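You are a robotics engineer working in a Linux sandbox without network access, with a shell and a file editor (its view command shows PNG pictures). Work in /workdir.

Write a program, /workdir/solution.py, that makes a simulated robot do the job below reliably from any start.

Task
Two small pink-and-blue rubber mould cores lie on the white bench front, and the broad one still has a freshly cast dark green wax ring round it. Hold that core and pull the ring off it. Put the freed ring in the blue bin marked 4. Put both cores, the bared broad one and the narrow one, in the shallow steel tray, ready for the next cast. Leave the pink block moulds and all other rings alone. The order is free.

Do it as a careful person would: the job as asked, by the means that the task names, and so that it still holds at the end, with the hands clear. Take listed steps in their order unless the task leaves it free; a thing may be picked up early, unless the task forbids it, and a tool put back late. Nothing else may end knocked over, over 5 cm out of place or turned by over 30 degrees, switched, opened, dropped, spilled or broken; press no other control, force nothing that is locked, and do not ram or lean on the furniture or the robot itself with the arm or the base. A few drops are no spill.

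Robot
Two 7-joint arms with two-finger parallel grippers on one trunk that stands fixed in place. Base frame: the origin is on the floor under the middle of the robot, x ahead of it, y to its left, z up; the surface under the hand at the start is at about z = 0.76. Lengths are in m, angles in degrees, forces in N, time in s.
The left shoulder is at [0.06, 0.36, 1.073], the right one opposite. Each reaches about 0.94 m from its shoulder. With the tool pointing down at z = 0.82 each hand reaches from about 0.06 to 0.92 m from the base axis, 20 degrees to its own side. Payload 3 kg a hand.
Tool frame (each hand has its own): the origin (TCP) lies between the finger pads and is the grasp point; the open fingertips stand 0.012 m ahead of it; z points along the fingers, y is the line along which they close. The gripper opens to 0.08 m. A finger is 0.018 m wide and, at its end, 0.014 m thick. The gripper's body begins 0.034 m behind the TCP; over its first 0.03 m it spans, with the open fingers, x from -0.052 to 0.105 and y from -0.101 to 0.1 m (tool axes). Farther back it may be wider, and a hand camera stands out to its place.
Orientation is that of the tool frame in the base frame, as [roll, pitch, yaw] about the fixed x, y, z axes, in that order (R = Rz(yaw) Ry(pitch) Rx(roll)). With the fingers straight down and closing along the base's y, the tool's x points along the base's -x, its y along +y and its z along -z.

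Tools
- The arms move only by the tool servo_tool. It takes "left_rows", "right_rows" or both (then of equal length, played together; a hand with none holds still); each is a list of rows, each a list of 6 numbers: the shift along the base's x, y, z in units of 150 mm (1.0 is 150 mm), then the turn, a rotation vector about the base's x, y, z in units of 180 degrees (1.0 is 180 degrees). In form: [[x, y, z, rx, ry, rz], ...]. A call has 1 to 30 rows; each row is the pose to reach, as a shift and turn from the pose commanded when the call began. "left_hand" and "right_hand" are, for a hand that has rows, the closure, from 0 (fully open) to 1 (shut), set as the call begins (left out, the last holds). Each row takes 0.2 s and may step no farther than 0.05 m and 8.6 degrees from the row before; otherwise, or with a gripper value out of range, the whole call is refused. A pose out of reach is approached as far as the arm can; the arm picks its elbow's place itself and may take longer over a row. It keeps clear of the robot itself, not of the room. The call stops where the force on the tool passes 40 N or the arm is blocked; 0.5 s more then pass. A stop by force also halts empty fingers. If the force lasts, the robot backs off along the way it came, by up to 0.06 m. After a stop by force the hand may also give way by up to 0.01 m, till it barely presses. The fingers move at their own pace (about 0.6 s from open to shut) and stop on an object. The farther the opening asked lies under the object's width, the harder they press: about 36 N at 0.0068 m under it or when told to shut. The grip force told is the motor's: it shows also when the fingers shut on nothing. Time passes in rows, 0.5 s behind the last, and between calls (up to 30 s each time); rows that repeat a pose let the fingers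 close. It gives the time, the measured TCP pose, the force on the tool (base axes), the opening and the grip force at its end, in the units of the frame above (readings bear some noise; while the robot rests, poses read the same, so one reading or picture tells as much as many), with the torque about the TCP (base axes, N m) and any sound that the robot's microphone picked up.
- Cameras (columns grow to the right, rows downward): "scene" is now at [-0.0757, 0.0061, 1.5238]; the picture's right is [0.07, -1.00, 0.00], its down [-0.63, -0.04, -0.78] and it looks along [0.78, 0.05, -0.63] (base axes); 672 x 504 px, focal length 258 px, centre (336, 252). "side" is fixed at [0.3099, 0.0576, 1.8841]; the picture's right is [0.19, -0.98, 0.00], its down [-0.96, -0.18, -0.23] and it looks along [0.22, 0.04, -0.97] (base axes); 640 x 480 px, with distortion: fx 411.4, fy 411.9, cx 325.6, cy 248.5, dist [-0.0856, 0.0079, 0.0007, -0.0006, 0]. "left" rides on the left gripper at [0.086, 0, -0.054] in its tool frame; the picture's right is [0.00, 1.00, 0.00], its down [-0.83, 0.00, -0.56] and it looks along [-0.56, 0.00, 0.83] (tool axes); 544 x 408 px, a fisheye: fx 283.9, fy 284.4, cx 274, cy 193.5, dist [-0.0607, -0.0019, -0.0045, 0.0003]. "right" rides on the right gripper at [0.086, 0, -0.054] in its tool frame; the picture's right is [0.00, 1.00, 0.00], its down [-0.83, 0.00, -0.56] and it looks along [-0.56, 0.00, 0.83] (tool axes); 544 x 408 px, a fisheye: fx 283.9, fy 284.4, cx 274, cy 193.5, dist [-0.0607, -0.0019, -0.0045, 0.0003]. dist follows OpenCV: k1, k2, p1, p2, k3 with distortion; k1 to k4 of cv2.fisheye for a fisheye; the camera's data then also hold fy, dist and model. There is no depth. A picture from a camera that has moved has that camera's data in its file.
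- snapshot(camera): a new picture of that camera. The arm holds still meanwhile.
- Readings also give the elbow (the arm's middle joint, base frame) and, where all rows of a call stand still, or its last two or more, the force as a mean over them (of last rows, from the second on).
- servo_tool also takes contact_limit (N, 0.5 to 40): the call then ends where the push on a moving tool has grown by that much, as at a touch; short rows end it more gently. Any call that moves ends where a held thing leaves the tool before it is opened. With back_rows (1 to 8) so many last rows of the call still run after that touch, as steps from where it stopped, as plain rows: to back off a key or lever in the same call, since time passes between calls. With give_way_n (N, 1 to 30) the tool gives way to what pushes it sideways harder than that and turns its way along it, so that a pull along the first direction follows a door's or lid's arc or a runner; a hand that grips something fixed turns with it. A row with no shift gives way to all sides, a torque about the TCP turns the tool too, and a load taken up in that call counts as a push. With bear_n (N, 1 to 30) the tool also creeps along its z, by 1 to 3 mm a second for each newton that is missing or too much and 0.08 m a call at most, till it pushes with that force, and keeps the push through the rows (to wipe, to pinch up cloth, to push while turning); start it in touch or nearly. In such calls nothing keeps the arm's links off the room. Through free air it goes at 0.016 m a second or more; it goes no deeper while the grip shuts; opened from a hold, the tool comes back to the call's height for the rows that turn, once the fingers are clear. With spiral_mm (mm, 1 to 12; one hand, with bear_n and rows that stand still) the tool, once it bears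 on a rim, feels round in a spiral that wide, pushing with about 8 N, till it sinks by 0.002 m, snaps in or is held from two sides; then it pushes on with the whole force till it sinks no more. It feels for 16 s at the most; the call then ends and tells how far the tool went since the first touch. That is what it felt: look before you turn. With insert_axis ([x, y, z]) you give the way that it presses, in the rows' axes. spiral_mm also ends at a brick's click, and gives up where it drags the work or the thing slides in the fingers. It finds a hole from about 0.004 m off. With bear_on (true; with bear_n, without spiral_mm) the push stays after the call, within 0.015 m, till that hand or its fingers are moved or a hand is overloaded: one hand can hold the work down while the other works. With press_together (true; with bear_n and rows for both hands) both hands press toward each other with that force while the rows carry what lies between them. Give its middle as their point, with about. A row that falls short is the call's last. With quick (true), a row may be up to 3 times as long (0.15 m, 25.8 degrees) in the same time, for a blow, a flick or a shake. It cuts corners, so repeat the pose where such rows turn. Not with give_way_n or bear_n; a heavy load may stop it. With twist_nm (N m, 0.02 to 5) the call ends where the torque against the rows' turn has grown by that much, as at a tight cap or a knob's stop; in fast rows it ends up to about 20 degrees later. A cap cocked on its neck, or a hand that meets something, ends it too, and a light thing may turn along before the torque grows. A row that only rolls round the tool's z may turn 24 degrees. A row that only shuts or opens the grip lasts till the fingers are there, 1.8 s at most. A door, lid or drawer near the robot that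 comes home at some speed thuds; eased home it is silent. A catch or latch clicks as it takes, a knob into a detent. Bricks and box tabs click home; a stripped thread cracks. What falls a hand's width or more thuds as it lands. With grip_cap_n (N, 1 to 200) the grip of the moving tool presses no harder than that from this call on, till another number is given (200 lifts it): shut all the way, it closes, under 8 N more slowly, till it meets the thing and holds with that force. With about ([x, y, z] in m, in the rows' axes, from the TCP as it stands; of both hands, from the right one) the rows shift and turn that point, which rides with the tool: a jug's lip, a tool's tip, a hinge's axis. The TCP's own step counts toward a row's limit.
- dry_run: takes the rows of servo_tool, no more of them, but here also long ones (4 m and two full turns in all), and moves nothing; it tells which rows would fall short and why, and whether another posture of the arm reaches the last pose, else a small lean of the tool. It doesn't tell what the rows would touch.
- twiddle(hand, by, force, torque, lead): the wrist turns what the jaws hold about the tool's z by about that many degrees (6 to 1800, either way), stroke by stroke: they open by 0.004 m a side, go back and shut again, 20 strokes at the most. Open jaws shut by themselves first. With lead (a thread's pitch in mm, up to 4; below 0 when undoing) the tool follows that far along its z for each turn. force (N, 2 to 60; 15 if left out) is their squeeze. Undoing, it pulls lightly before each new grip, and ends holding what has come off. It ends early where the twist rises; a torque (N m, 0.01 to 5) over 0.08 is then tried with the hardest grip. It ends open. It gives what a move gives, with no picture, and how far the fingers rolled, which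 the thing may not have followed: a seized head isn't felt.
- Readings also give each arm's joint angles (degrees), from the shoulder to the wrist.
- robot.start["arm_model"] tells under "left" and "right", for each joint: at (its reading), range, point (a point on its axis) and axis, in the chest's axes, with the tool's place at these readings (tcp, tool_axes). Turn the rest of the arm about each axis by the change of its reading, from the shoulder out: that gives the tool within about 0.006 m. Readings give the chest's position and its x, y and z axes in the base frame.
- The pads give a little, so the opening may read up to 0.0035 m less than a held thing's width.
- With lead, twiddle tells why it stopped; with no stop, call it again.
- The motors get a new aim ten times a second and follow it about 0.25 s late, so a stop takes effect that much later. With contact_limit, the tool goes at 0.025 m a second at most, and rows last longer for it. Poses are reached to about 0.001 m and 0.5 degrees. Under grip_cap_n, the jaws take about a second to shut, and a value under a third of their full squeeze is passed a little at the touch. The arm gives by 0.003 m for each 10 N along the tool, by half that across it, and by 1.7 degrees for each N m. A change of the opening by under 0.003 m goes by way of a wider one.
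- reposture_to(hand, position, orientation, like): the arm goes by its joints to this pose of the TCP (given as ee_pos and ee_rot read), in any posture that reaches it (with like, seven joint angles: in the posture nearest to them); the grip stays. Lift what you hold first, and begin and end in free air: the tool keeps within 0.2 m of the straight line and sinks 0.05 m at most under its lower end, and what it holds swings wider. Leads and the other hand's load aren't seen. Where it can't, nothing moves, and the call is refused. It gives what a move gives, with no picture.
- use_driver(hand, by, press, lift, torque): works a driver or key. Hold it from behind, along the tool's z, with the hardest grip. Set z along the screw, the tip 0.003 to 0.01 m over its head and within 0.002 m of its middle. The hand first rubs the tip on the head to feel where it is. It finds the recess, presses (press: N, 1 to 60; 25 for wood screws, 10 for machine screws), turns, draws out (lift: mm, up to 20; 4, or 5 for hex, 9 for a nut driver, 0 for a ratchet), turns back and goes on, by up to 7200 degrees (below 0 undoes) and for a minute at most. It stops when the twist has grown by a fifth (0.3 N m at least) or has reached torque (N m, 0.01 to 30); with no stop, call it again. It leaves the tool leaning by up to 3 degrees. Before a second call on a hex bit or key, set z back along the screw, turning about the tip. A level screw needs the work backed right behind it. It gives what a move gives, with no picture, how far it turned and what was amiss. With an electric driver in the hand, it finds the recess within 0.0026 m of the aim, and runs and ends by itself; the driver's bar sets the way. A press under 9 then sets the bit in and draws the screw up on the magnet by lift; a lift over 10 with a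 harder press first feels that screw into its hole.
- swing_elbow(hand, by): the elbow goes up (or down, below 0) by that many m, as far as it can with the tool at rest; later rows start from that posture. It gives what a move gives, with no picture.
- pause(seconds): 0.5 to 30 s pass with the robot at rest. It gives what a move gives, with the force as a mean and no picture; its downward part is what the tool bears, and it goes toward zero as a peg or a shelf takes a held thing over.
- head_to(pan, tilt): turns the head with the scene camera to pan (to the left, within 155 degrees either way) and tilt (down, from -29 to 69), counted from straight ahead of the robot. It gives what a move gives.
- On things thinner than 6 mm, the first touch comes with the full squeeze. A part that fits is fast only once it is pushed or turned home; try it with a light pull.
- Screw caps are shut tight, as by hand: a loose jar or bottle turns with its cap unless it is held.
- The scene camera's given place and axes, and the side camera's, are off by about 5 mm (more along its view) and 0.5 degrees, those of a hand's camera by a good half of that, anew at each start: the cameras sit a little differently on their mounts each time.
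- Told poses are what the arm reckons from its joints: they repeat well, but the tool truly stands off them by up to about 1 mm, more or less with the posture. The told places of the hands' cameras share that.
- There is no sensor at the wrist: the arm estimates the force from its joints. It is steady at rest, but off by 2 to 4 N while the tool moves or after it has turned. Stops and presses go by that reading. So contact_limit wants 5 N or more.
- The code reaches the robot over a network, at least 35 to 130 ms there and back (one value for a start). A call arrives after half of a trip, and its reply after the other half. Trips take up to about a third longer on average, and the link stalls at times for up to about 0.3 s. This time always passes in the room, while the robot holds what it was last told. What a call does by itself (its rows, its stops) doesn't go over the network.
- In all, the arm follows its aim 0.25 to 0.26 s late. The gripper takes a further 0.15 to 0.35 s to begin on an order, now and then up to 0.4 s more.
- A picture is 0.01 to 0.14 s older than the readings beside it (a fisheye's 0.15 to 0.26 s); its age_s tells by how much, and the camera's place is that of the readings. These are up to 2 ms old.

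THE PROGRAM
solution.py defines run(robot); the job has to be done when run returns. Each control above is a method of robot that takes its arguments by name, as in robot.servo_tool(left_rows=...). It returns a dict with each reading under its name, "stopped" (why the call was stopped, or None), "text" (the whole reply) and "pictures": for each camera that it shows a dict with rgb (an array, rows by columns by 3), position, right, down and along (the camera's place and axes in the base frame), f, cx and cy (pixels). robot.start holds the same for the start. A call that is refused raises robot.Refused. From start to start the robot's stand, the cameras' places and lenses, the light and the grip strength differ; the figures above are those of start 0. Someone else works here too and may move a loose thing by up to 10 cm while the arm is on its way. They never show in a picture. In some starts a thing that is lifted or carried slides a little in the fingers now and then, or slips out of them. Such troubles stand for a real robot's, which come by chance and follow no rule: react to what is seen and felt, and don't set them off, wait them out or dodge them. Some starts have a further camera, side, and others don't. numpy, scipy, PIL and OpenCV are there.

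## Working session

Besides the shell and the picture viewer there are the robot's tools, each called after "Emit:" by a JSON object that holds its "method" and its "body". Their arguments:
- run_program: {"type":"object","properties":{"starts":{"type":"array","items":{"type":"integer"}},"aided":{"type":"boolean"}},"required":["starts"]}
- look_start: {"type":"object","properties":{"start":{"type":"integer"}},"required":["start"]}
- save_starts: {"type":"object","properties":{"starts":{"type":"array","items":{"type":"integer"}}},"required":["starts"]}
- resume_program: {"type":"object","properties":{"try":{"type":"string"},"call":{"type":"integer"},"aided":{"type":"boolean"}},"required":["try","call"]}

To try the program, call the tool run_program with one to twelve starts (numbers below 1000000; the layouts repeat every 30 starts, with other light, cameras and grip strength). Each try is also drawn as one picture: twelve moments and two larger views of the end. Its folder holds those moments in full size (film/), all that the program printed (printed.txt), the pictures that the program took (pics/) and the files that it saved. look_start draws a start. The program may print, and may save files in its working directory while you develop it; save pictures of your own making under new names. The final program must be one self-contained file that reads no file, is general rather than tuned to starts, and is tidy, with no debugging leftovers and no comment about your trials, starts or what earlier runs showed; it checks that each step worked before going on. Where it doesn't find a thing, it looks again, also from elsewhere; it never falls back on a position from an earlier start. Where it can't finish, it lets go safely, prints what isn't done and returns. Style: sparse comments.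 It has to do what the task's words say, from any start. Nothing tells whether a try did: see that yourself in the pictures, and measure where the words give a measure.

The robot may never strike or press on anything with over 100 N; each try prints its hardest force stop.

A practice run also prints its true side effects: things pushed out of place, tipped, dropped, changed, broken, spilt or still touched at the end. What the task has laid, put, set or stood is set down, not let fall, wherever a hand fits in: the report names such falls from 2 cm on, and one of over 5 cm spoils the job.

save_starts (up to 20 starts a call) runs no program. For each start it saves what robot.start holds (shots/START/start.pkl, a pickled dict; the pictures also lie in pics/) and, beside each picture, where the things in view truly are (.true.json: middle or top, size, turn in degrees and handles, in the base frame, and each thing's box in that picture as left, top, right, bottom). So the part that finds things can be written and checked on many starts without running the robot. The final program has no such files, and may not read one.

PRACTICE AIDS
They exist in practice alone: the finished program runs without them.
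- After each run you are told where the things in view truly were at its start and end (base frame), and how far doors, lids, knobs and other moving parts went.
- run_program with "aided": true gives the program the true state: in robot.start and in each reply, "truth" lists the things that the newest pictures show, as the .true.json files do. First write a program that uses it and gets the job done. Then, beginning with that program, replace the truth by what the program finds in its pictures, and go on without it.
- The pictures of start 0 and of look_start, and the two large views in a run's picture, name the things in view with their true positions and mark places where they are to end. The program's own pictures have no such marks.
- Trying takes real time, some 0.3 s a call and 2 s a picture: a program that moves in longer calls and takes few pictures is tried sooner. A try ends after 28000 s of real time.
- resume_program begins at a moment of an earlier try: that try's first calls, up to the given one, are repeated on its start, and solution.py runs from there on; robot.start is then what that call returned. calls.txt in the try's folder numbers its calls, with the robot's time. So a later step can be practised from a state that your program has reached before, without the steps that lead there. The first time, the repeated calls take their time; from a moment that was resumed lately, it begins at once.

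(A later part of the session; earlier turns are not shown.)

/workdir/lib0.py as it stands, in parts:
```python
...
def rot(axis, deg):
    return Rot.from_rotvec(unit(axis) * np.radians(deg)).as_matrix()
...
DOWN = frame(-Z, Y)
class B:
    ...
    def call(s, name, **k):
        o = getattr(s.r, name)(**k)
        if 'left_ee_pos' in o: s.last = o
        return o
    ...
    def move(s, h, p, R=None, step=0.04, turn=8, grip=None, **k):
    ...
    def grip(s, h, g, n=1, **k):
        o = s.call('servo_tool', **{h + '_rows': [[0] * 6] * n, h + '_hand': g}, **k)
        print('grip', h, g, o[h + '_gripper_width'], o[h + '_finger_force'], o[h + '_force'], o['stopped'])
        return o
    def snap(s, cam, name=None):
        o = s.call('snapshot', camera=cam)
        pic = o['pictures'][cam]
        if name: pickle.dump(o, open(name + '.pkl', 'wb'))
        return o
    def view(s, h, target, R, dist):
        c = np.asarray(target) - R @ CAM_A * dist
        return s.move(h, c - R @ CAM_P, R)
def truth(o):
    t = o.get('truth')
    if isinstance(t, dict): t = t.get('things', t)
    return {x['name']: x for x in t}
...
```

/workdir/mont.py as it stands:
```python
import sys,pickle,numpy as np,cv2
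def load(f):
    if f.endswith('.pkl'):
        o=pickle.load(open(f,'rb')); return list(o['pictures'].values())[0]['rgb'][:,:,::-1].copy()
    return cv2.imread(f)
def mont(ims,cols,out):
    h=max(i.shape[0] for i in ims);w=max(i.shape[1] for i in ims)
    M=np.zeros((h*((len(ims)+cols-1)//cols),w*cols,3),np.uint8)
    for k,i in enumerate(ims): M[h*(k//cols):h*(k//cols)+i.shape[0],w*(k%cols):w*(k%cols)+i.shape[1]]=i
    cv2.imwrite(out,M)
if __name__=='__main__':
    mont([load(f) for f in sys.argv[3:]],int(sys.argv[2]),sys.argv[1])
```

```bash
cd /workdir/runs/004_start0; grep -v "narrow\|core mould" printed.txt | grep "^move\|^grip\|^ \|^[0-9]" | sed "s/'size.*\], 'yaw/yaw/; s/'name': //; s/'//g" | cut -c1-230 | awk '!s[$0]++'; python3 ../../mont.py ../../v/a.png 3 g1.pkl g2.pkl h1.pkl h1r.pkl h2.pkl h2r.pkl h3.pkl h3r.pkl h4.pkl p3.pkl p7.pkl h5.pkl
```

```text
move right [ 0.45 -0.15  1.1 ] err mm [-0.3  0.4 -0.6] deg 0.1 None F [-0.3, 1.9, 0.7] w 0.08 0.0 q [18.4, -19.8, 9.2, 135.1, 3.4, 64.3, 25.7] t 1.8
move right [ 0.3723 -0.0024  0.8328] err mm [-0.1 -0.5  0.7] deg 0.2 None F [0.0, 1.1, 0.3] w 0.04 0.2 q [31.4, 14.7, 11.0, 145.3, -57.2, 9.6, 75.6] t 4.0
move right [0.3851 0.0028 0.7848] err mm [ 0.4 -0.6 -0.2] deg 0.1 None F [1.2, 0.8, -0.4] w 0.04 0.0 q [38.2, 24.8, 2.1, 138.0, -72.5, 6.1, 89.8] t 5.2
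   T {broad mould core, centre: [0.398, 0.008, 0.769], yaw: 22.0, tilt: 74, foot_top_z: [0.759, 0.779]}
   T {freshly cast wax ring, centre: [0.402, 0.024, 0.772], yaw: 22.0, tilt: 74, foot_top_z: [0.759, 0.784]}
move right [0.3877 0.0038 0.7752] err mm [-0.2  1.1 -0.4] deg 0.4 None F [-0.9, -0.6, 0.6] w 0.04 0.0 q [39.2, 26.8, 1.0, 136.4, -74.7, 5.4, 91.6] t 6.3
grip right 1 0.017 36.2 [-0.4, -0.8, 0.7] None
   T {broad mould core, centre: [0.398, 0.009, 0.769], yaw: 26.0, tilt: 74, foot_top_z: [0.759, 0.78]}
   T {freshly cast wax ring, centre: [0.401, 0.025, 0.772], yaw: 26.0, tilt: 74, foot_top_z: [0.759, 0.785]}
move right [0.3877 0.0038 0.9052] err mm [ 0.7 -0.2 -0.2] deg 0.4 None F [-1.1, 0.9, 0.9] w 0.0168 36.3 q [23.1, 3.8, 23.0, 147.2, -29.5, 16.8, 51.1] t 9.8
   T {broad mould core, centre: [0.399, 0.008, 0.899], yaw: 24.0, tilt: 74, foot_top_z: [0.889, 0.909]}
   T {freshly cast wax ring, centre: [0.402, 0.024, 0.902], yaw: 24.0, tilt: 74, foot_top_z: [0.889, 0.915]}
move right [ 0.418 -0.032  0.92 ] err mm [-0.8  0.5  0.3] deg 0.3 None F [-1.1, 0.6, 1.5] w 0.0168 36.6 q [-2.1, 3.2, 35.5, 146.9, 97.7, 42.1, -52.7] t 12.9
   T {broad mould core, centre: [0.426, -0.024, 0.915], yaw: 90.0, tilt: 88, foot_top_z: [0.904, 0.927]}
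   T {freshly cast wax ring, centre: [0.436, -0.016, 0.927], yaw: 90.0, tilt: 88, foot_top_z: [0.898, 0.956]}
move left [0.437  0.1344 1.0078] err mm [ 0.2 -0.3 -0.3] deg 0.1 None F [0.4, -4.0, 2.4] w 0.08 0.0 q [50.2, -14.8, -37.3, 152.9, 77.2, 55.4, -135.0] t 16.3
   T {broad mould core, centre: [0.427, -0.024, 0.915], yaw: 90.0, tilt: 88, foot_top_z: [0.904, 0.927]}
   T {freshly cast wax ring, centre: [0.436, -0.017, 0.927], yaw: 90.0, tilt: 88, foot_top_z: [0.898, 0.955]}
move left [0.437  0.0438 0.9655] err mm [-0.6  0.4 -0.1] deg 0.4 None F [-0.6, -4.2, 1.1] w 0.0317 0.2 q [57.2, -0.8, -31.4, 147.1, 96.6, 55.2, -142.7] t 18.2
   T {freshly cast wax ring, centre: [0.436, -0.016, 0.927], yaw: 90.0, tilt: 88, foot_top_z: [0.898, 0.955]}
move left [ 0.437  -0.0015  0.9444] err mm [1.  0.3 0.5] deg 0.4 None F [0.4, -2.0, 2.9] w 0.0315 0.1 q [59.5, 6.1, -27.7, 142.6, 104.3, 54.3, -144.3] t 20.1
   T {broad mould core, centre: [0.426, -0.025, 0.915], yaw: 90.0, tilt: 88, foot_top_z: [0.904, 0.927]}
move left [ 0.437  -0.0015  0.9444] err mm [-0.8  0.5  0.5] deg 0.4 None F [1.2, -3.4, 2.9] w 0.0315 0.0 q [59.4, 6.0, -27.7, 142.8, 104.4, 54.7, -145.1] t 21.2
grip left 1 0.0044 35.8 [0.0, -1.9, 3.2] None
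   T {broad mould core, centre: [0.427, -0.025, 0.915], yaw: 90.0, tilt: 89, foot_top_z: [0.904, 0.926]}
   T {freshly cast wax ring, centre: [0.437, -0.017, 0.926], yaw: 90.0, tilt: 89, foot_top_z: [0.898, 0.955]}
0 [0.4375, -0.0012, 0.944] [0.4188, -0.0325, 0.92] [-3.6, -1.6, 3.0] [0.2, -1.5, -0.3] 0.0044 0.0168 None None
1 [0.4395, -0.0015, 0.9442] [0.4187, -0.0325, 0.9201] [-4.1, -0.5, 3.0] [0.3, -1.9, -0.1] 0.0044 0.0168 None None
   T {broad mould core, centre: [0.428, -0.025, 0.915], yaw: 90.0, tilt: 88, foot_top_z: [0.904, 0.927]}
   T {freshly cast wax ring, centre: [0.44, -0.018, 0.927], yaw: 90.0, tilt: 90, foot_top_z: [0.898, 0.955]}
2 [0.4416, -0.0012, 0.944] [0.4187, -0.0325, 0.92] [-4.5, -1.1, 2.8] [0.5, -1.5, 0.1] 0.0044 0.0168 None None
3 [0.4429, -0.0016, 0.9438] [0.4187, -0.0325, 0.9199] [-3.9, -1.1, 2.6] [0.3, -1.2, -0.2] 0.0044 0.0168 None None
   T {broad mould core, centre: [0.428, -0.025, 0.915], yaw: 90.0, tilt: 89, foot_top_z: [0.904, 0.927]}
   T {freshly cast wax ring, centre: [0.443, -0.017, 0.926], yaw: 90.0, tilt: 90, foot_top_z: [0.898, 0.955]}
4 [0.446, -0.0022, 0.9441] [0.4177, -0.0315, 0.9202] [-2.0, -3.6, 1.1] [-1.5, 1.8, 0.7] 0.0044 0.0168 None None
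5 [0.4483, -0.0021, 0.9439] [0.4177, -0.0315, 0.9202] [-1.7, -3.5, 1.1] [-1.3, 1.9, 0.9] 0.0044 0.0168 None None
   T {freshly cast wax ring, centre: [0.448, -0.018, 0.926], yaw: 90.0, tilt: 90, foot_top_z: [0.898, 0.955]}
6 [0.4501, -0.0018, 0.9439] [0.4177, -0.0315, 0.9202] [-1.8, -3.5, 1.4] [-1.2, 2.0, 1.0] 0.0044 0.0168 None None
7 [0.452, -0.0017, 0.9443] [0.4177, -0.0315, 0.9202] [-1.9, -3.9, 1.2] [-1.3, 2.2, 1.2] 0.0044 0.0168 None None
   T {freshly cast wax ring, centre: [0.452, -0.018, 0.926], yaw: 90.0, tilt: 90, foot_top_z: [0.898, 0.955]}
8 [0.4542, -0.0015, 0.9439] [0.4177, -0.0315, 0.9202] [-2.3, -4.0, 1.0] [-1.3, 2.4, 1.0] 0.0044 0.0168 None None
9 [0.4561, -0.0014, 0.9441] [0.4177, -0.0315, 0.9202] [-1.9, -3.9, 1.2] [-1.3, 2.4, 1.0] 0.0044 0.0168 None None
   T {freshly cast wax ring, centre: [0.456, -0.017, 0.926], yaw: 90.0, tilt: 90, foot_top_z: [0.898, 0.955]}
10 [0.4582, -0.0023, 0.9439] [0.4177, -0.0315, 0.9202] [-1.8, -4.1, 1.0] [-1.3, 2.4, 0.8] 0.0044 0.0168 None None
11 [0.46, -0.002, 0.9439] [0.4177, -0.0315, 0.9202] [-1.6, -4.4, 0.8] [-1.4, 2.5, 0.9] 0.0044 0.0168 None None
   T {freshly cast wax ring, centre: [0.46, -0.018, 0.926], yaw: 90.0, tilt: 90, foot_top_z: [0.898, 0.955]}
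move left [0.467  0.071  0.9782] err mm [ 0.3 -0.2  0.2] deg 0.2 None F [-0.2, -6.0, 1.7] w 0.0044 35.4 q [52.5, -0.2, -32.3, 144.3, 90.4, 58.3, -139.6] t 38.0
   T {broad mould core, centre: [0.427, -0.024, 0.915], yaw: 90.0, tilt: 89, foot_top_z: [0.904, 0.927]}
   T {freshly cast wax ring, centre: [0.467, 0.055, 0.961], yaw: 91.0, tilt: 90, foot_top_z: [0.932, 0.989]}
```

View /workdir/v/a.png

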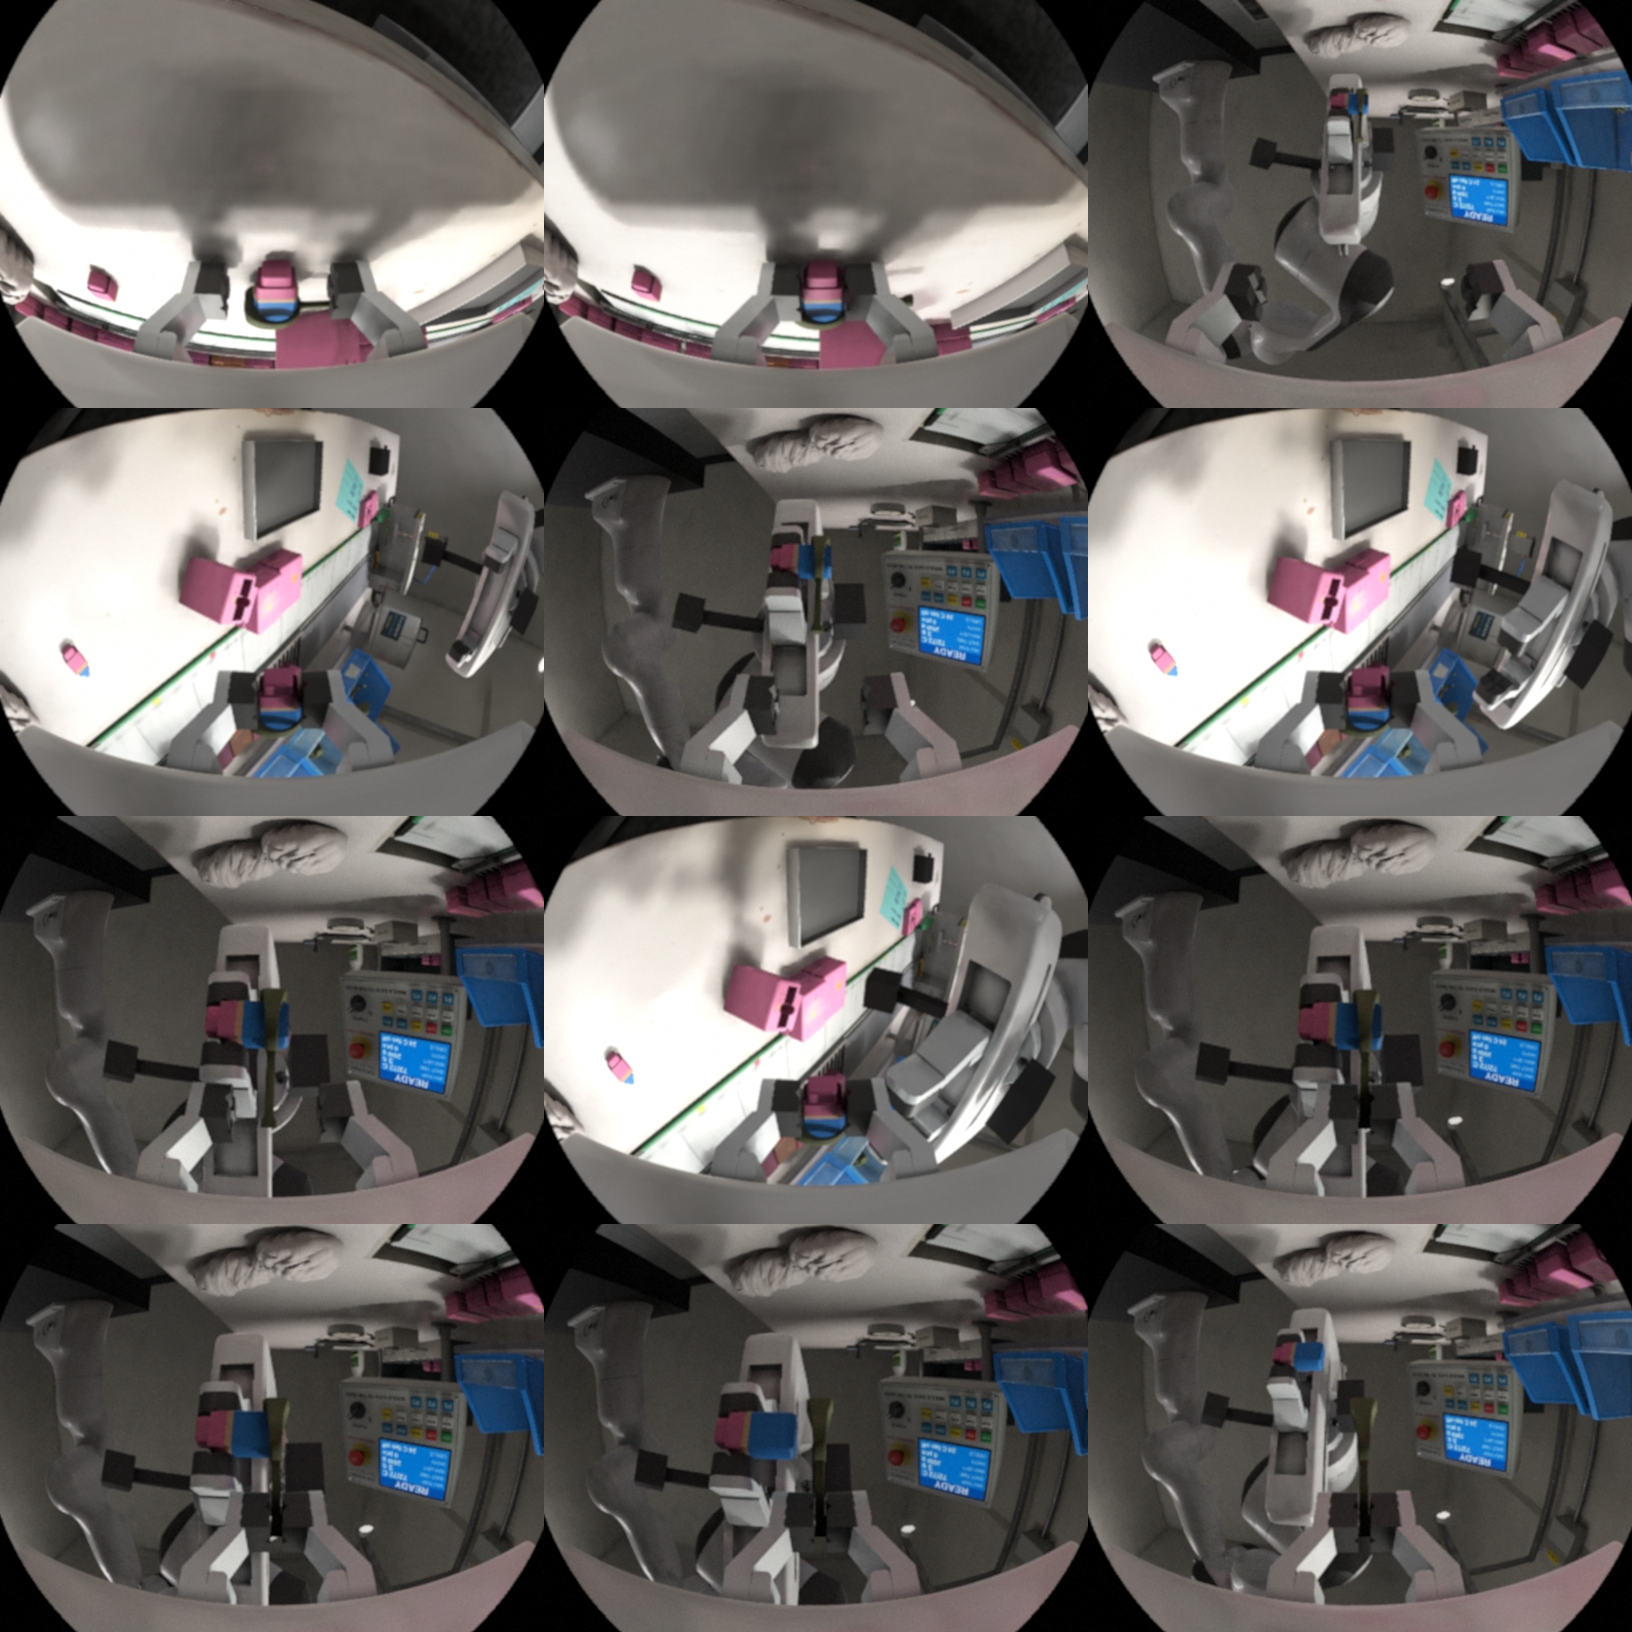

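```bash
cd /workdir; cat > e3.py <<'E'
def run(robot):
    b = B(robot)
    T = truth(robot.start)
    c = np.array(T['broad mould core']['centre']); n = np.array(T['narrow mould core']['centre'])
    t = np.array(T['parts bin marked four']['top']); tr = np.array(T['steel ring tray']['top'])
    park = {'left': [0.38, 0.35, 1.12], 'right': [0.38, -0.3, 1.15]}
    for h in park: b.move(h, park[h], DOWN)
    b.call('head_to', pan=0, tilt=48); b.snap('scene', 'scene')
    Rv = rot(Y, 20) @ DOWN
    for h, sg in (('right', 1), ('left', -1)):
        k = h[0]
        b.move(h, [0.45, -0.08 if h == 'right' else 0.17, 1.0], Rv); b.snap(h, k + 'sur')
        b.view(h, tr, Rv, 0.22); b.snap(h, k + 'tray')
        b.move(h, c + [0, 0, 0.14], DOWN)
        for i, yaw in enumerate([-25, 25, 90]):
            R = rot(Z, yaw * sg) @ rot(Y, 10) @ DOWN
            b.move(h, c + [0, 0, 0.08] - R[:, 0] * 0.02, R); b.snap(h, k + 'b%d' % i)
        b.move(h, n + [0.02, 0, 0.085], DOWN); b.snap(h, k + 'n0')
        b.grip(h, 0.6); b.snap(h, k + 'n1')
        b.grip(h, 1); b.snap(h, k + 'n2')
        b.move(h, [0.5, -0.03, 1.05], rot(Y, -15) @ DOWN, grip=0); b.snap(h, k + 'c0')
        b.move(h, t + [-0.18, 0.04, 0.15], rot(Y, -20) @ DOWN); b.snap(h, k + 'c1')
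        b.move(h, t + [-0.11, 0.02, 0.15], rot(Z, -10) @ rot(Y, -20) @ DOWN); b.snap(h, k + 'c2')
        if h == 'left':
            b.move(h, t + [-0.13, 0.18, 0.15], rot(Y, -25) @ DOWN); b.snap(h, k + 'c3')
        b.move(h, [0.5, -0.03, 1.08], DOWN)
        b.move(h, park[h], DOWN)
E
cat lib0.py e3.py > solution.py; python3 - <<'E'
import cv2,numpy as np
from mont import mont
ims=[]
for s in range(8):
    im=cv2.imread(f'shots/{s}/pics/000_left.png')[240:350,70:480]
    ims.append(cv2.resize((255*(im/255.)**0.6).astype(np.uint8),None,fx=2,fy=2,interpolation=cv2.INTER_CUBIC))
mont(ims,2,'v/a.png')
E
```

```text
(no output)
```

View /workdir/v/a.png

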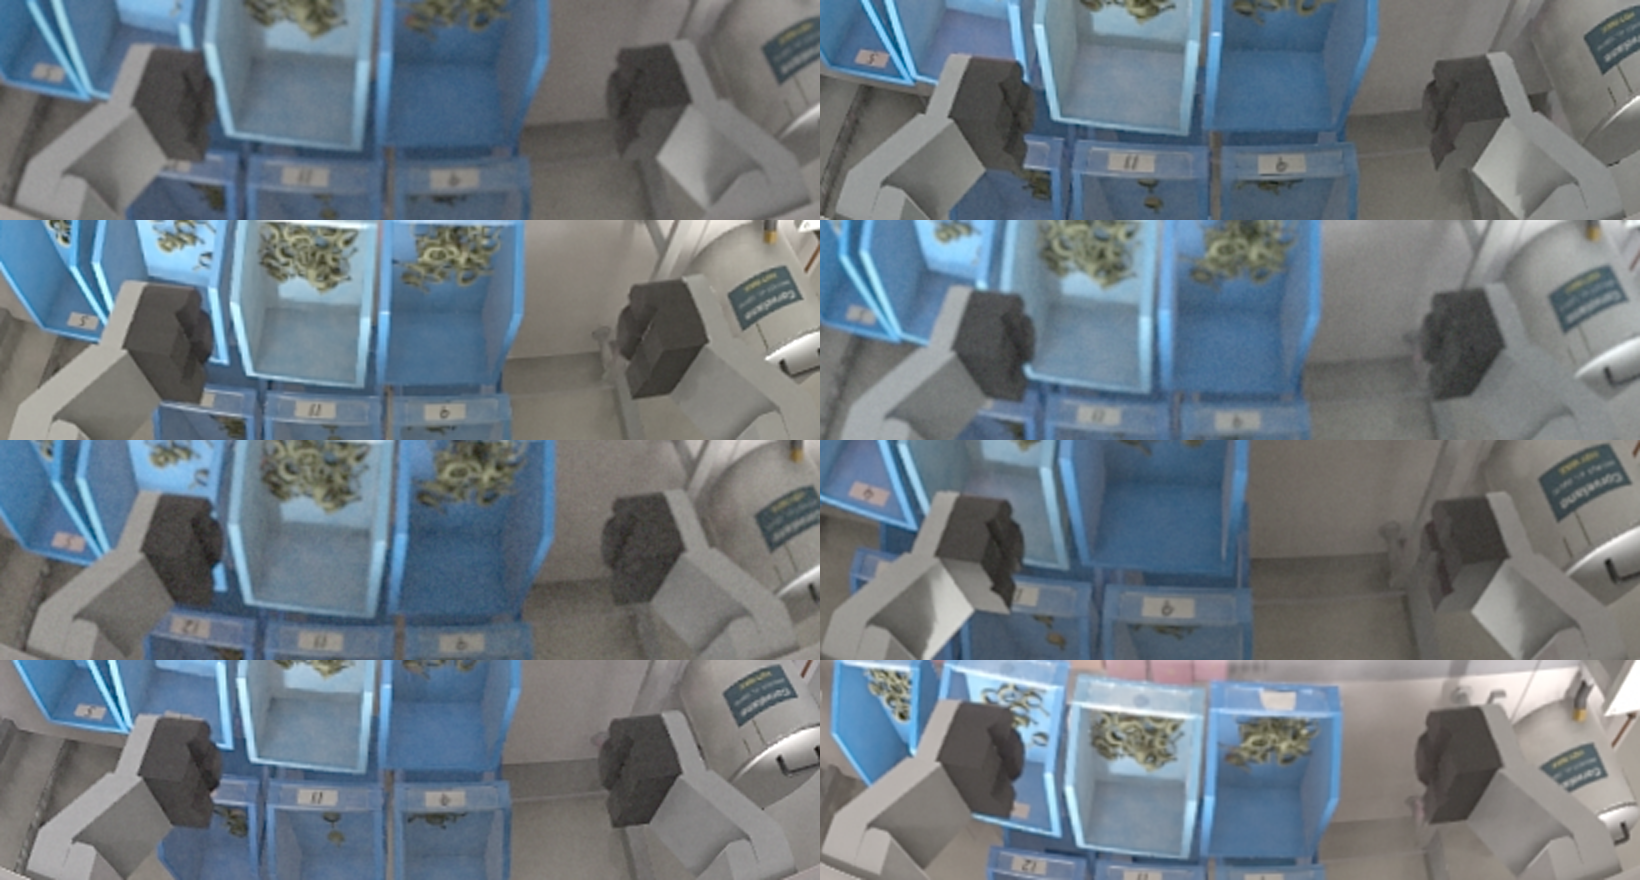

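Emit:
{"method": "run_program", "body": {"starts": [1,2,3,4,5,6,8,9], "aided": true}}

```text
start 1: the program ran to its end; ended at 63 s after 56 calls; force stops 0; side effects: none; picture: runs/005_start1/film.png
truly, at the start (base frame, m): broad mould core middle [0.448, -0.092, 0.769], turned 22.0 degrees; freshly cast wax ring middle [0.452, -0.076, 0.772], turned 22.0 degrees; parts bin marked four top [0.83, -0.108, 0.864], turned -100.0 degrees; steel ring tray top [0.44, 0.12, 0.763], turned -90.0 degrees; narrow mould core middle [0.512, -0.174, 0.766], turned -79.0 degrees; emergency stop middle [0.655, -0.537, 1.057], slid to 0.0 (shut 0.0, open 0.007); fan key middle [0.717, -0.468, 0.989], slid to -0.0 (shut 0.0, open 0.002); heat key middle [0.697, -0.49, 0.989], slid to -0.0 (shut 0.0, open 0.002); back key middle [0.736, -0.447, 0.989], slid to -0.0 (shut 0.0, open 0.002); stop key middle [0.756, -0.425, 0.989], slid to -0.0 (shut 0.0, open 0.002); time minus key middle [0.712, -0.465, 0.963], slid to -0.0 (shut 0.0, open 0.002); zero key middle [0.693, -0.487, 0.963], slid to -0.0 (shut 0.0, open 0.002); start key middle [0.776, -0.403, 0.989], slid to -0.0 (shut 0.0, open 0.002); time plus key middle [0.732, -0.443, 0.963], slid to -0.0 (shut 0.0, open 0.002); power switch middle [0.645, -0.528, 0.964], turned to 90.0 degrees (shut 0.0, open 90.0); temp minus key middle [0.752, -0.421, 0.963], slid to -0.0 (shut 0.0, open 0.002)
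truly, at the end (base frame, m): broad mould core middle [0.448, -0.092, 0.769], turned 22.0 degrees; freshly cast wax ring middle [0.452, -0.076, 0.772], turned 22.0 degrees; parts bin marked four top [0.83, -0.108, 0.864], turned -100.0 degrees; steel ring tray top [0.44, 0.12, 0.763], turned -90.0 degrees; narrow mould core middle [0.512, -0.174, 0.766], turned -79.0 degrees; work card middle [0.495, 0.386, 0.76], its own corners [[0.484, 0.476, 0.76], [0.414, 0.345, 0.761], [0.507, 0.296, 0.76], [0.576, 0.427, 0.76]], 100% lying open; talc pouch middle [0.474, -0.296, 0.778]; sample case lid middle [0.424, 0.555, 0.789], turned to -0.0 degrees (shut 0.0, open 105.0); power switch middle [0.645, -0.528, 0.964], turned to 90.0 degrees (shut 0.0, open 90.0); wax ring middle [0.569, 0.476, 0.776], turned -87.0 degrees; fan key middle [0.717, -0.468, 0.989], slid to -0.0 (shut 0.0, open 0.002); sample case middle [0.425, 0.555, 0.773], turned -90.0 degrees; ring mould middle [0.557, 0.475, 0.77], turned -87.0 degrees; time minus key middle [0.712, -0.465, 0.963], slid to -0.0 (shut 0.0, open 0.002); back key middle [0.736, -0.447, 0.989], slid to -0.0 (shut 0.0, open 0.002); time plus key middle [0.732, -0.443, 0.963], slid to -0.0 (shut 0.0, open 0.002)
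truly, parts that move: emergency stop slides from 0 (shut) to 7 (open) mm: 0 at the start, 0 to 0 on the way, 0 at the end; fan key slides from 0 (shut) to 2 (open) mm: -0 at the start, -0 to -0 on the way, -0 at the end; heat key slides from 0 (shut) to 2 (open) mm: -0 at the start, -0 to -0 on the way, -0 at the end; back key slides from 0 (shut) to 2 (open) mm: -0 at the start, -0 to -0 on the way, -0 at the end; stop key slides from 0 (shut) to 2 (open) mm: -0 at the start, -0 to -0 on the way, -0 at the end; time minus key slides from 0 (shut) to 2 (open) mm: -0 at the start, -0 to -0 on the way, -0 at the end; zero key slides from 0 (shut) to 2 (open) mm: -0 at the start, -0 to -0 on the way, -0 at the end; start key slides from 0 (shut) to 2 (open) mm: -0 at the start, -0 to -0 on the way, -0 at the end
88  1.014] err mm [-0.7  0.   1.4] deg 0.5 None F [2.9, 0.2, -2.2] w 0.08 0.0 q [16.8, 24.2, 8.2, 99.0, -21.6, 41.7, 48.1] t 27.5
move right [ 0.5  -0.03  1.08] err mm [ 0.4  0.6 -2. ] deg 0.1 None F [-0.3, 1.0, -2.5] w 0.08 0.0 q [18.8, 0.2, 18.1, 117.3, -0.1, 62.5, 37.0] t 29.3
move right [ 0.38 -0.3   1.15] err mm [0.1 0.1 0.6] deg 0.2 None F [0.8, 0.2, -2.0] w 0.08 0.0 q [10.4, -43.0, 0.0, 145.5, 0.3, 77.5, 10.4] t 31.5
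move left [0.45 0.17 1.  ] err mm [0.  1.  1.3] deg 0.3 None F [1.2, 0.2, 0.6] w 0.08 0.0 q [18.6, -4.0, 4.1, 131.8, 8.3, 70.9, 18.8] t 34.0
move left [0.4484 0.12   0.8961] err mm [-0.3 -0.8 -0.2] deg 0.2 None F [2.5, 1.5, -0.9] w 0.08 0.1 q [21.5, 9.7, 7.3, 132.4, 10.0, 56.1, 22.1] t 36.0
move left [ 0.448 -0.092  0.909] err mm [-0.1  0.3  0.3] deg 0.4 None F [-0.1, 2.6, -0.5] w 0.08 0.3 q [38.5, 20.6, 11.2, 116.8, -5.5, 43.5, 52.9] t 37.8
move left [ 0.4659 -0.0837  0.8455] err mm [0.3 0.2 0.1] deg 0.4 None F [0.0, 0.8, -0.3] w 0.08 0.2 q [35.9, 29.4, 10.3, 113.4, 6.1, 41.0, 65.2] t 39.2
move left [ 0.4659 -0.1003  0.8455] err mm [-0.1  0.2 -1. ] deg 0.4 None F [1.4, 0.3, -2.2] w 0.08 0.0 q [33.0, 34.3, 16.1, 104.8, -6.8, 51.6, 26.5] t 41.2
move left [ 0.448  -0.1117  0.8455] err mm [ 0.3 -0.2  0.1] deg 0.4 None F [-1.4, -1.4, -1.1] w 0.08 0.0 q [30.7, 34.7, 23.1, 105.7, -24.3, 52.8, -22.1] t 43.7
move left [ 0.532 -0.174  0.851] err mm [-0.1 -0.6 -0.6] deg 0.3 None F [-0.7, 0.8, -1.2] w 0.08 0.1 q [42.1, 44.4, 8.0, 86.1, -7.6, 50.3, 52.9] t 46.7
grip left 0.6 0.0321 0.0 [-1.2, 1.7, -1.2] None
grip left 1 0.0 19.9 [-1.3, 1.4, -0.9] None
move left [ 0.5  -0.03  1.05] err mm [-0.7 -0.3  0.1] deg 0.3 None F [-2.3, 1.1, -0.7] w 0.0796 0.0 q [39.0, 3.0, 4.7, 121.3, -14.4, 45.6, 52.8] t 52.4
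move left [ 0.65  -0.068  1.014] err mm [0.5 0.8 0.5] deg 0.4 None F [-1.8, 0.2, -2.0] w 0.0796 0.1 q [36.4, 27.2, 1.7, 93.7, -18.8, 44.7, 49.8] t 54.6
move left [ 0.72  -0.088  1.014] err mm [-0.7 -0.7  0.1] deg 0.5 None F [-2.1, 0.2, -0.4] w 0.0796 0.1 q [31.9, 40.1, 5.2, 73.6, -15.1, 49.4, 33.1] t 55.6
move left [0.7   0.072 1.014] err mm [ 1.1 -0.4 -0.7] deg 0.5 None F [-1.7, 0.7, 0.4] w 0.0796 0.2 q [26.7, 20.6, -1.7, 106.9, -19.7, 30.6, 40.3] t 58.0
move left [ 0.5  -0.03  1.08] err mm [ 0.4  1.1 -0.4] deg 0.1 None F [-0.3, 0.8, -1.2] w 0.0796 0.0 q [32.7, 6.6, 9.1, 109.0, -1.3, 64.6, 42.4] t 60.6
move left [0.38 0.35 1.12] err mm [-0.6 -0.5 -0.2] deg 0.1 None F [0.1, 0.3, -0.2] w 0.0796 0.0 q [18.5, -45.4, -13.6, 150.4, -9.9, 74.3, 11.5] t 63.2

start 2: the program ran to its end; ended at 67 s after 56 calls; force stops 0; side effects: none; picture: runs/005_start2/film.png
truly, at the start (base frame, m): broad mould core middle [0.498, -0.042, 0.769], turned 22.0 degrees; freshly cast wax ring middle [0.502, -0.026, 0.772], turned 22.0 degrees; parts bin marked four top [0.88, -0.059, 0.864], turned -100.0 degrees; steel ring tray top [0.49, 0.17, 0.763], turned -90.0 degrees; narrow mould core middle [0.562, -0.124, 0.766], turned -79.0 degrees; emergency stop middle [0.705, -0.487, 1.057], slid to 0.0 (shut 0.0, open 0.007); heat key middle [0.747, -0.441, 0.989], slid to -0.0 (shut 0.0, open 0.002); fan key middle [0.766, -0.419, 0.989], slid to -0.0 (shut 0.0, open 0.002); back key middle [0.786, -0.397, 0.989], slid to -0.0 (shut 0.0, open 0.002); stop key middle [0.806, -0.375, 0.989], slid to -0.0 (shut 0.0, open 0.002); power switch middle [0.695, -0.478, 0.964], turned to 90.0 degrees (shut 0.0, open 90.0); zero key middle [0.742, -0.437, 0.963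], slid to -0.0 (shut 0.0, open 0.002); time minus key middle [0.762, -0.415, 0.963], slid to -0.0 (shut 0.0, open 0.002); start key middle [0.826, -0.353, 0.989], slid to -0.0 (shut 0.0, open 0.002); time plus key middle [0.782, -0.393, 0.963], slid to -0.0 (shut 0.0, open 0.002); temp minus key middle [0.802, -0.371, 0.963], slid to -0.0 (shut 0.0, open 0.002)
truly, at the end (base frame, m): broad mould core middle [0.498, -0.042, 0.769], turned 22.0 degrees; freshly cast wax ring middle [0.502, -0.026, 0.772], turned 22.0 degrees; parts bin marked four top [0.88, -0.059, 0.864], turned -100.0 degrees; steel ring tray top [0.49, 0.17, 0.763], turned -90.0 degrees; narrow mould core middle [0.562, -0.124, 0.766], turned -79.0 degrees; emergency stop middle [0.705, -0.487, 1.057], slid to 0.0 (shut 0.0, open 0.007); talc pouch middle [0.524, -0.246, 0.778]; work card middle [0.545, 0.436, 0.76], its own corners [[0.534, 0.526, 0.76], [0.464, 0.395, 0.761], [0.557, 0.346, 0.76], [0.627, 0.476, 0.76]], 100% lying open; power switch middle [0.695, -0.478, 0.964], turned to 90.0 degrees (shut 0.0, open 90.0); steel ring tray middle [0.49, 0.17, 0.768], turned -90.0 degrees; heat key middle [0.747, -0.441, 0.989], slid to -0.0 (shut 0.0, open 0.002); sample case lid middle [0.474, 0.605, 0.789], turned to -0.0 degrees (shut 0.0, open 105.0); zero key middle [0.742, -0.437, 0.963], slid to -0.0 (shut 0.0, open 0.002); fan key middle [0.766, -0.419, 0.989], slid to -0.0 (shut 0.0, open 0.002); time minus key middle [0.762, -0.415, 0.963], slid to -0.0 (shut 0.0, open 0.002); sample case middle [0.475, 0.605, 0.773], turned -90.0 degrees
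truly, parts that move: emergency stop slides from 0 (shut) to 7 (open) mm: 0 at the start, 0 to 0 on the way, 0 at the end; heat key slides from 0 (shut) to 2 (open) mm: -0 at the start, -0 to -0 on the way, -0 at the end; fan key slides from 0 (shut) to 2 (open) mm: -0 at the start, -0 to -0 on the way, -0 at the end; back key slides from 0 (shut) to 2 (open) mm: -0 at the start, -0 to -0 on the way, -0 at the end; stop key slides from 0 (shut) to 2 (open) mm: -0 at the start, -0 to -0 on the way, -0 at the end; power switch turns from 0 (shut) to 90 (open) degrees: 90 at the start, 90 to 90 on the way, 90 at the end; zero key slides from 0 (shut) to 2 (open) mm: -0 at the start, -0 to -0 on the way, -0 at the end; time minus key slides from 0 (shut) to 2 (open) mm: -0 at the start, -0 to -0 on the way, -0 at the end
 -0.1  0.4] deg 0.1 None F [0.4, -0.9, 0.1] w 0.0798 0.0 q [22.2, 36.7, 5.5, 78.6, -19.7, 49.9, 47.1] t 30.4
move right [ 0.5  -0.03  1.08] err mm [ 0.  -0.5 -0.4] deg 0.6 None F [1.3, 1.1, -1.3] w 0.0798 0.1 q [21.5, -0.4, 15.4, 117.8, -0.3, 62.0, 37.1] t 32.4
move right [ 0.38 -0.3   1.15] err mm [-0.1  0.6  0.3] deg 0.4 None F [1.6, 1.7, -1.3] w 0.0798 0.0 q [12.5, -42.8, -1.5, 145.4, -1.0, 77.7, 11.9] t 34.6
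move left [0.45 0.17 1.  ] err mm [-0.3  1.1  1.2] deg 0.3 None F [0.9, -0.8, -1.4] w 0.08 0.1 q [14.6, -4.1, 8.2, 131.8, 8.5, 70.9, 18.7] t 37.1
move left [0.4984 0.17   0.8961] err mm [ 0.  -1.  -0.5] deg 0.3 None F [1.4, -0.2, -0.1] w 0.08 0.0 q [13.8, 13.3, 7.5, 127.1, 6.7, 58.7, 16.9] t 39.1
move left [ 0.498 -0.042  0.909] err mm [ 0.1  1.  -0.5] deg 0.2 None F [-0.7, -0.5, -0.5] w 0.08 0.1 q [31.2, 20.3, 11.6, 117.3, -6.2, 43.0, 46.7] t 41.7
move left [ 0.5159 -0.0337  0.8455] err mm [-0.4 -0.9  0.3] deg 0.3 None F [1.4, -0.8, 0.4] w 0.08 0.2 q [29.1, 29.9, 10.5, 112.1, 5.2, 43.0, 59.4] t 43.8
move left [ 0.5159 -0.0503  0.8455] err mm [ 0.1 -0.1 -0.6] deg 0.2 None F [0.5, -0.3, -0.6] w 0.08 0.0 q [26.7, 34.4, 16.0, 104.3, -7.9, 52.5, 21.2] t 45.8
move left [ 0.498  -0.0617  0.8455] err mm [ 0.6 -0.3  0.4] deg 0.2 None F [-1.3, -0.9, -0.8] w 0.08 0.1 q [24.2, 34.0, 23.0, 107.0, -25.7, 51.6, -27.7] t 48.2
move left [ 0.582 -0.124  0.851] err mm [-0.   0.5 -0.2] deg 0.3 None F [0.9, -1.2, -0.6] w 0.08 0.0 q [36.0, 44.0, 8.4, 86.8, -8.1, 49.6, 47.5] t 51.2
grip left 0.6 0.0322 0.1 [1.4, -1.1, -0.5] None
grip left 1 0.0 30.7 [1.2, -0.8, -0.1] None
move left [ 0.5  -0.03  1.05] err mm [-0.3  0.1 -0.2] deg 0.2 None F [0.6, -1.3, -0.6] w 0.0798 0.1 q [36.9, 3.0, 6.8, 121.3, -14.9, 45.5, 53.2] t 55.9
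move left [ 0.7   -0.019  1.014] err mm [0.1 0.7 0.5] deg 0.4 None F [-1.9, -1.5, 0.3] w 0.0798 0.1 q [30.3, 29.5, 2.3, 90.4, -16.7, 44.6, 42.4] t 57.7
move left [ 0.77  -0.039  1.014] err mm [ 0.4 -0.6  0.8] deg 0.1 None F [-0.5, -2.3, -0.2] w 0.0798 0.1 q [26.8, 43.8, 5.6, 67.5, -13.9, 50.6, 27.4] t 58.7
move left [0.75  0.121 1.014] err mm [-0.8 -0.9 -1.2] deg 0.4 None F [0.0, -0.8, -1.2] w 0.0798 0.0 q [19.8, 24.8, 0.1, 100.8, -15.7, 31.5, 31.5] t 61.1
move left [ 0.5  -0.03  1.08] err mm [ 0.5 -0.1  0.4] deg 0.5 None F [0.7, -1.1, -0.7] w 0.0798 0.0 q [30.6, 6.7, 11.6, 108.7, -1.9, 64.7, 43.3] t 63.3
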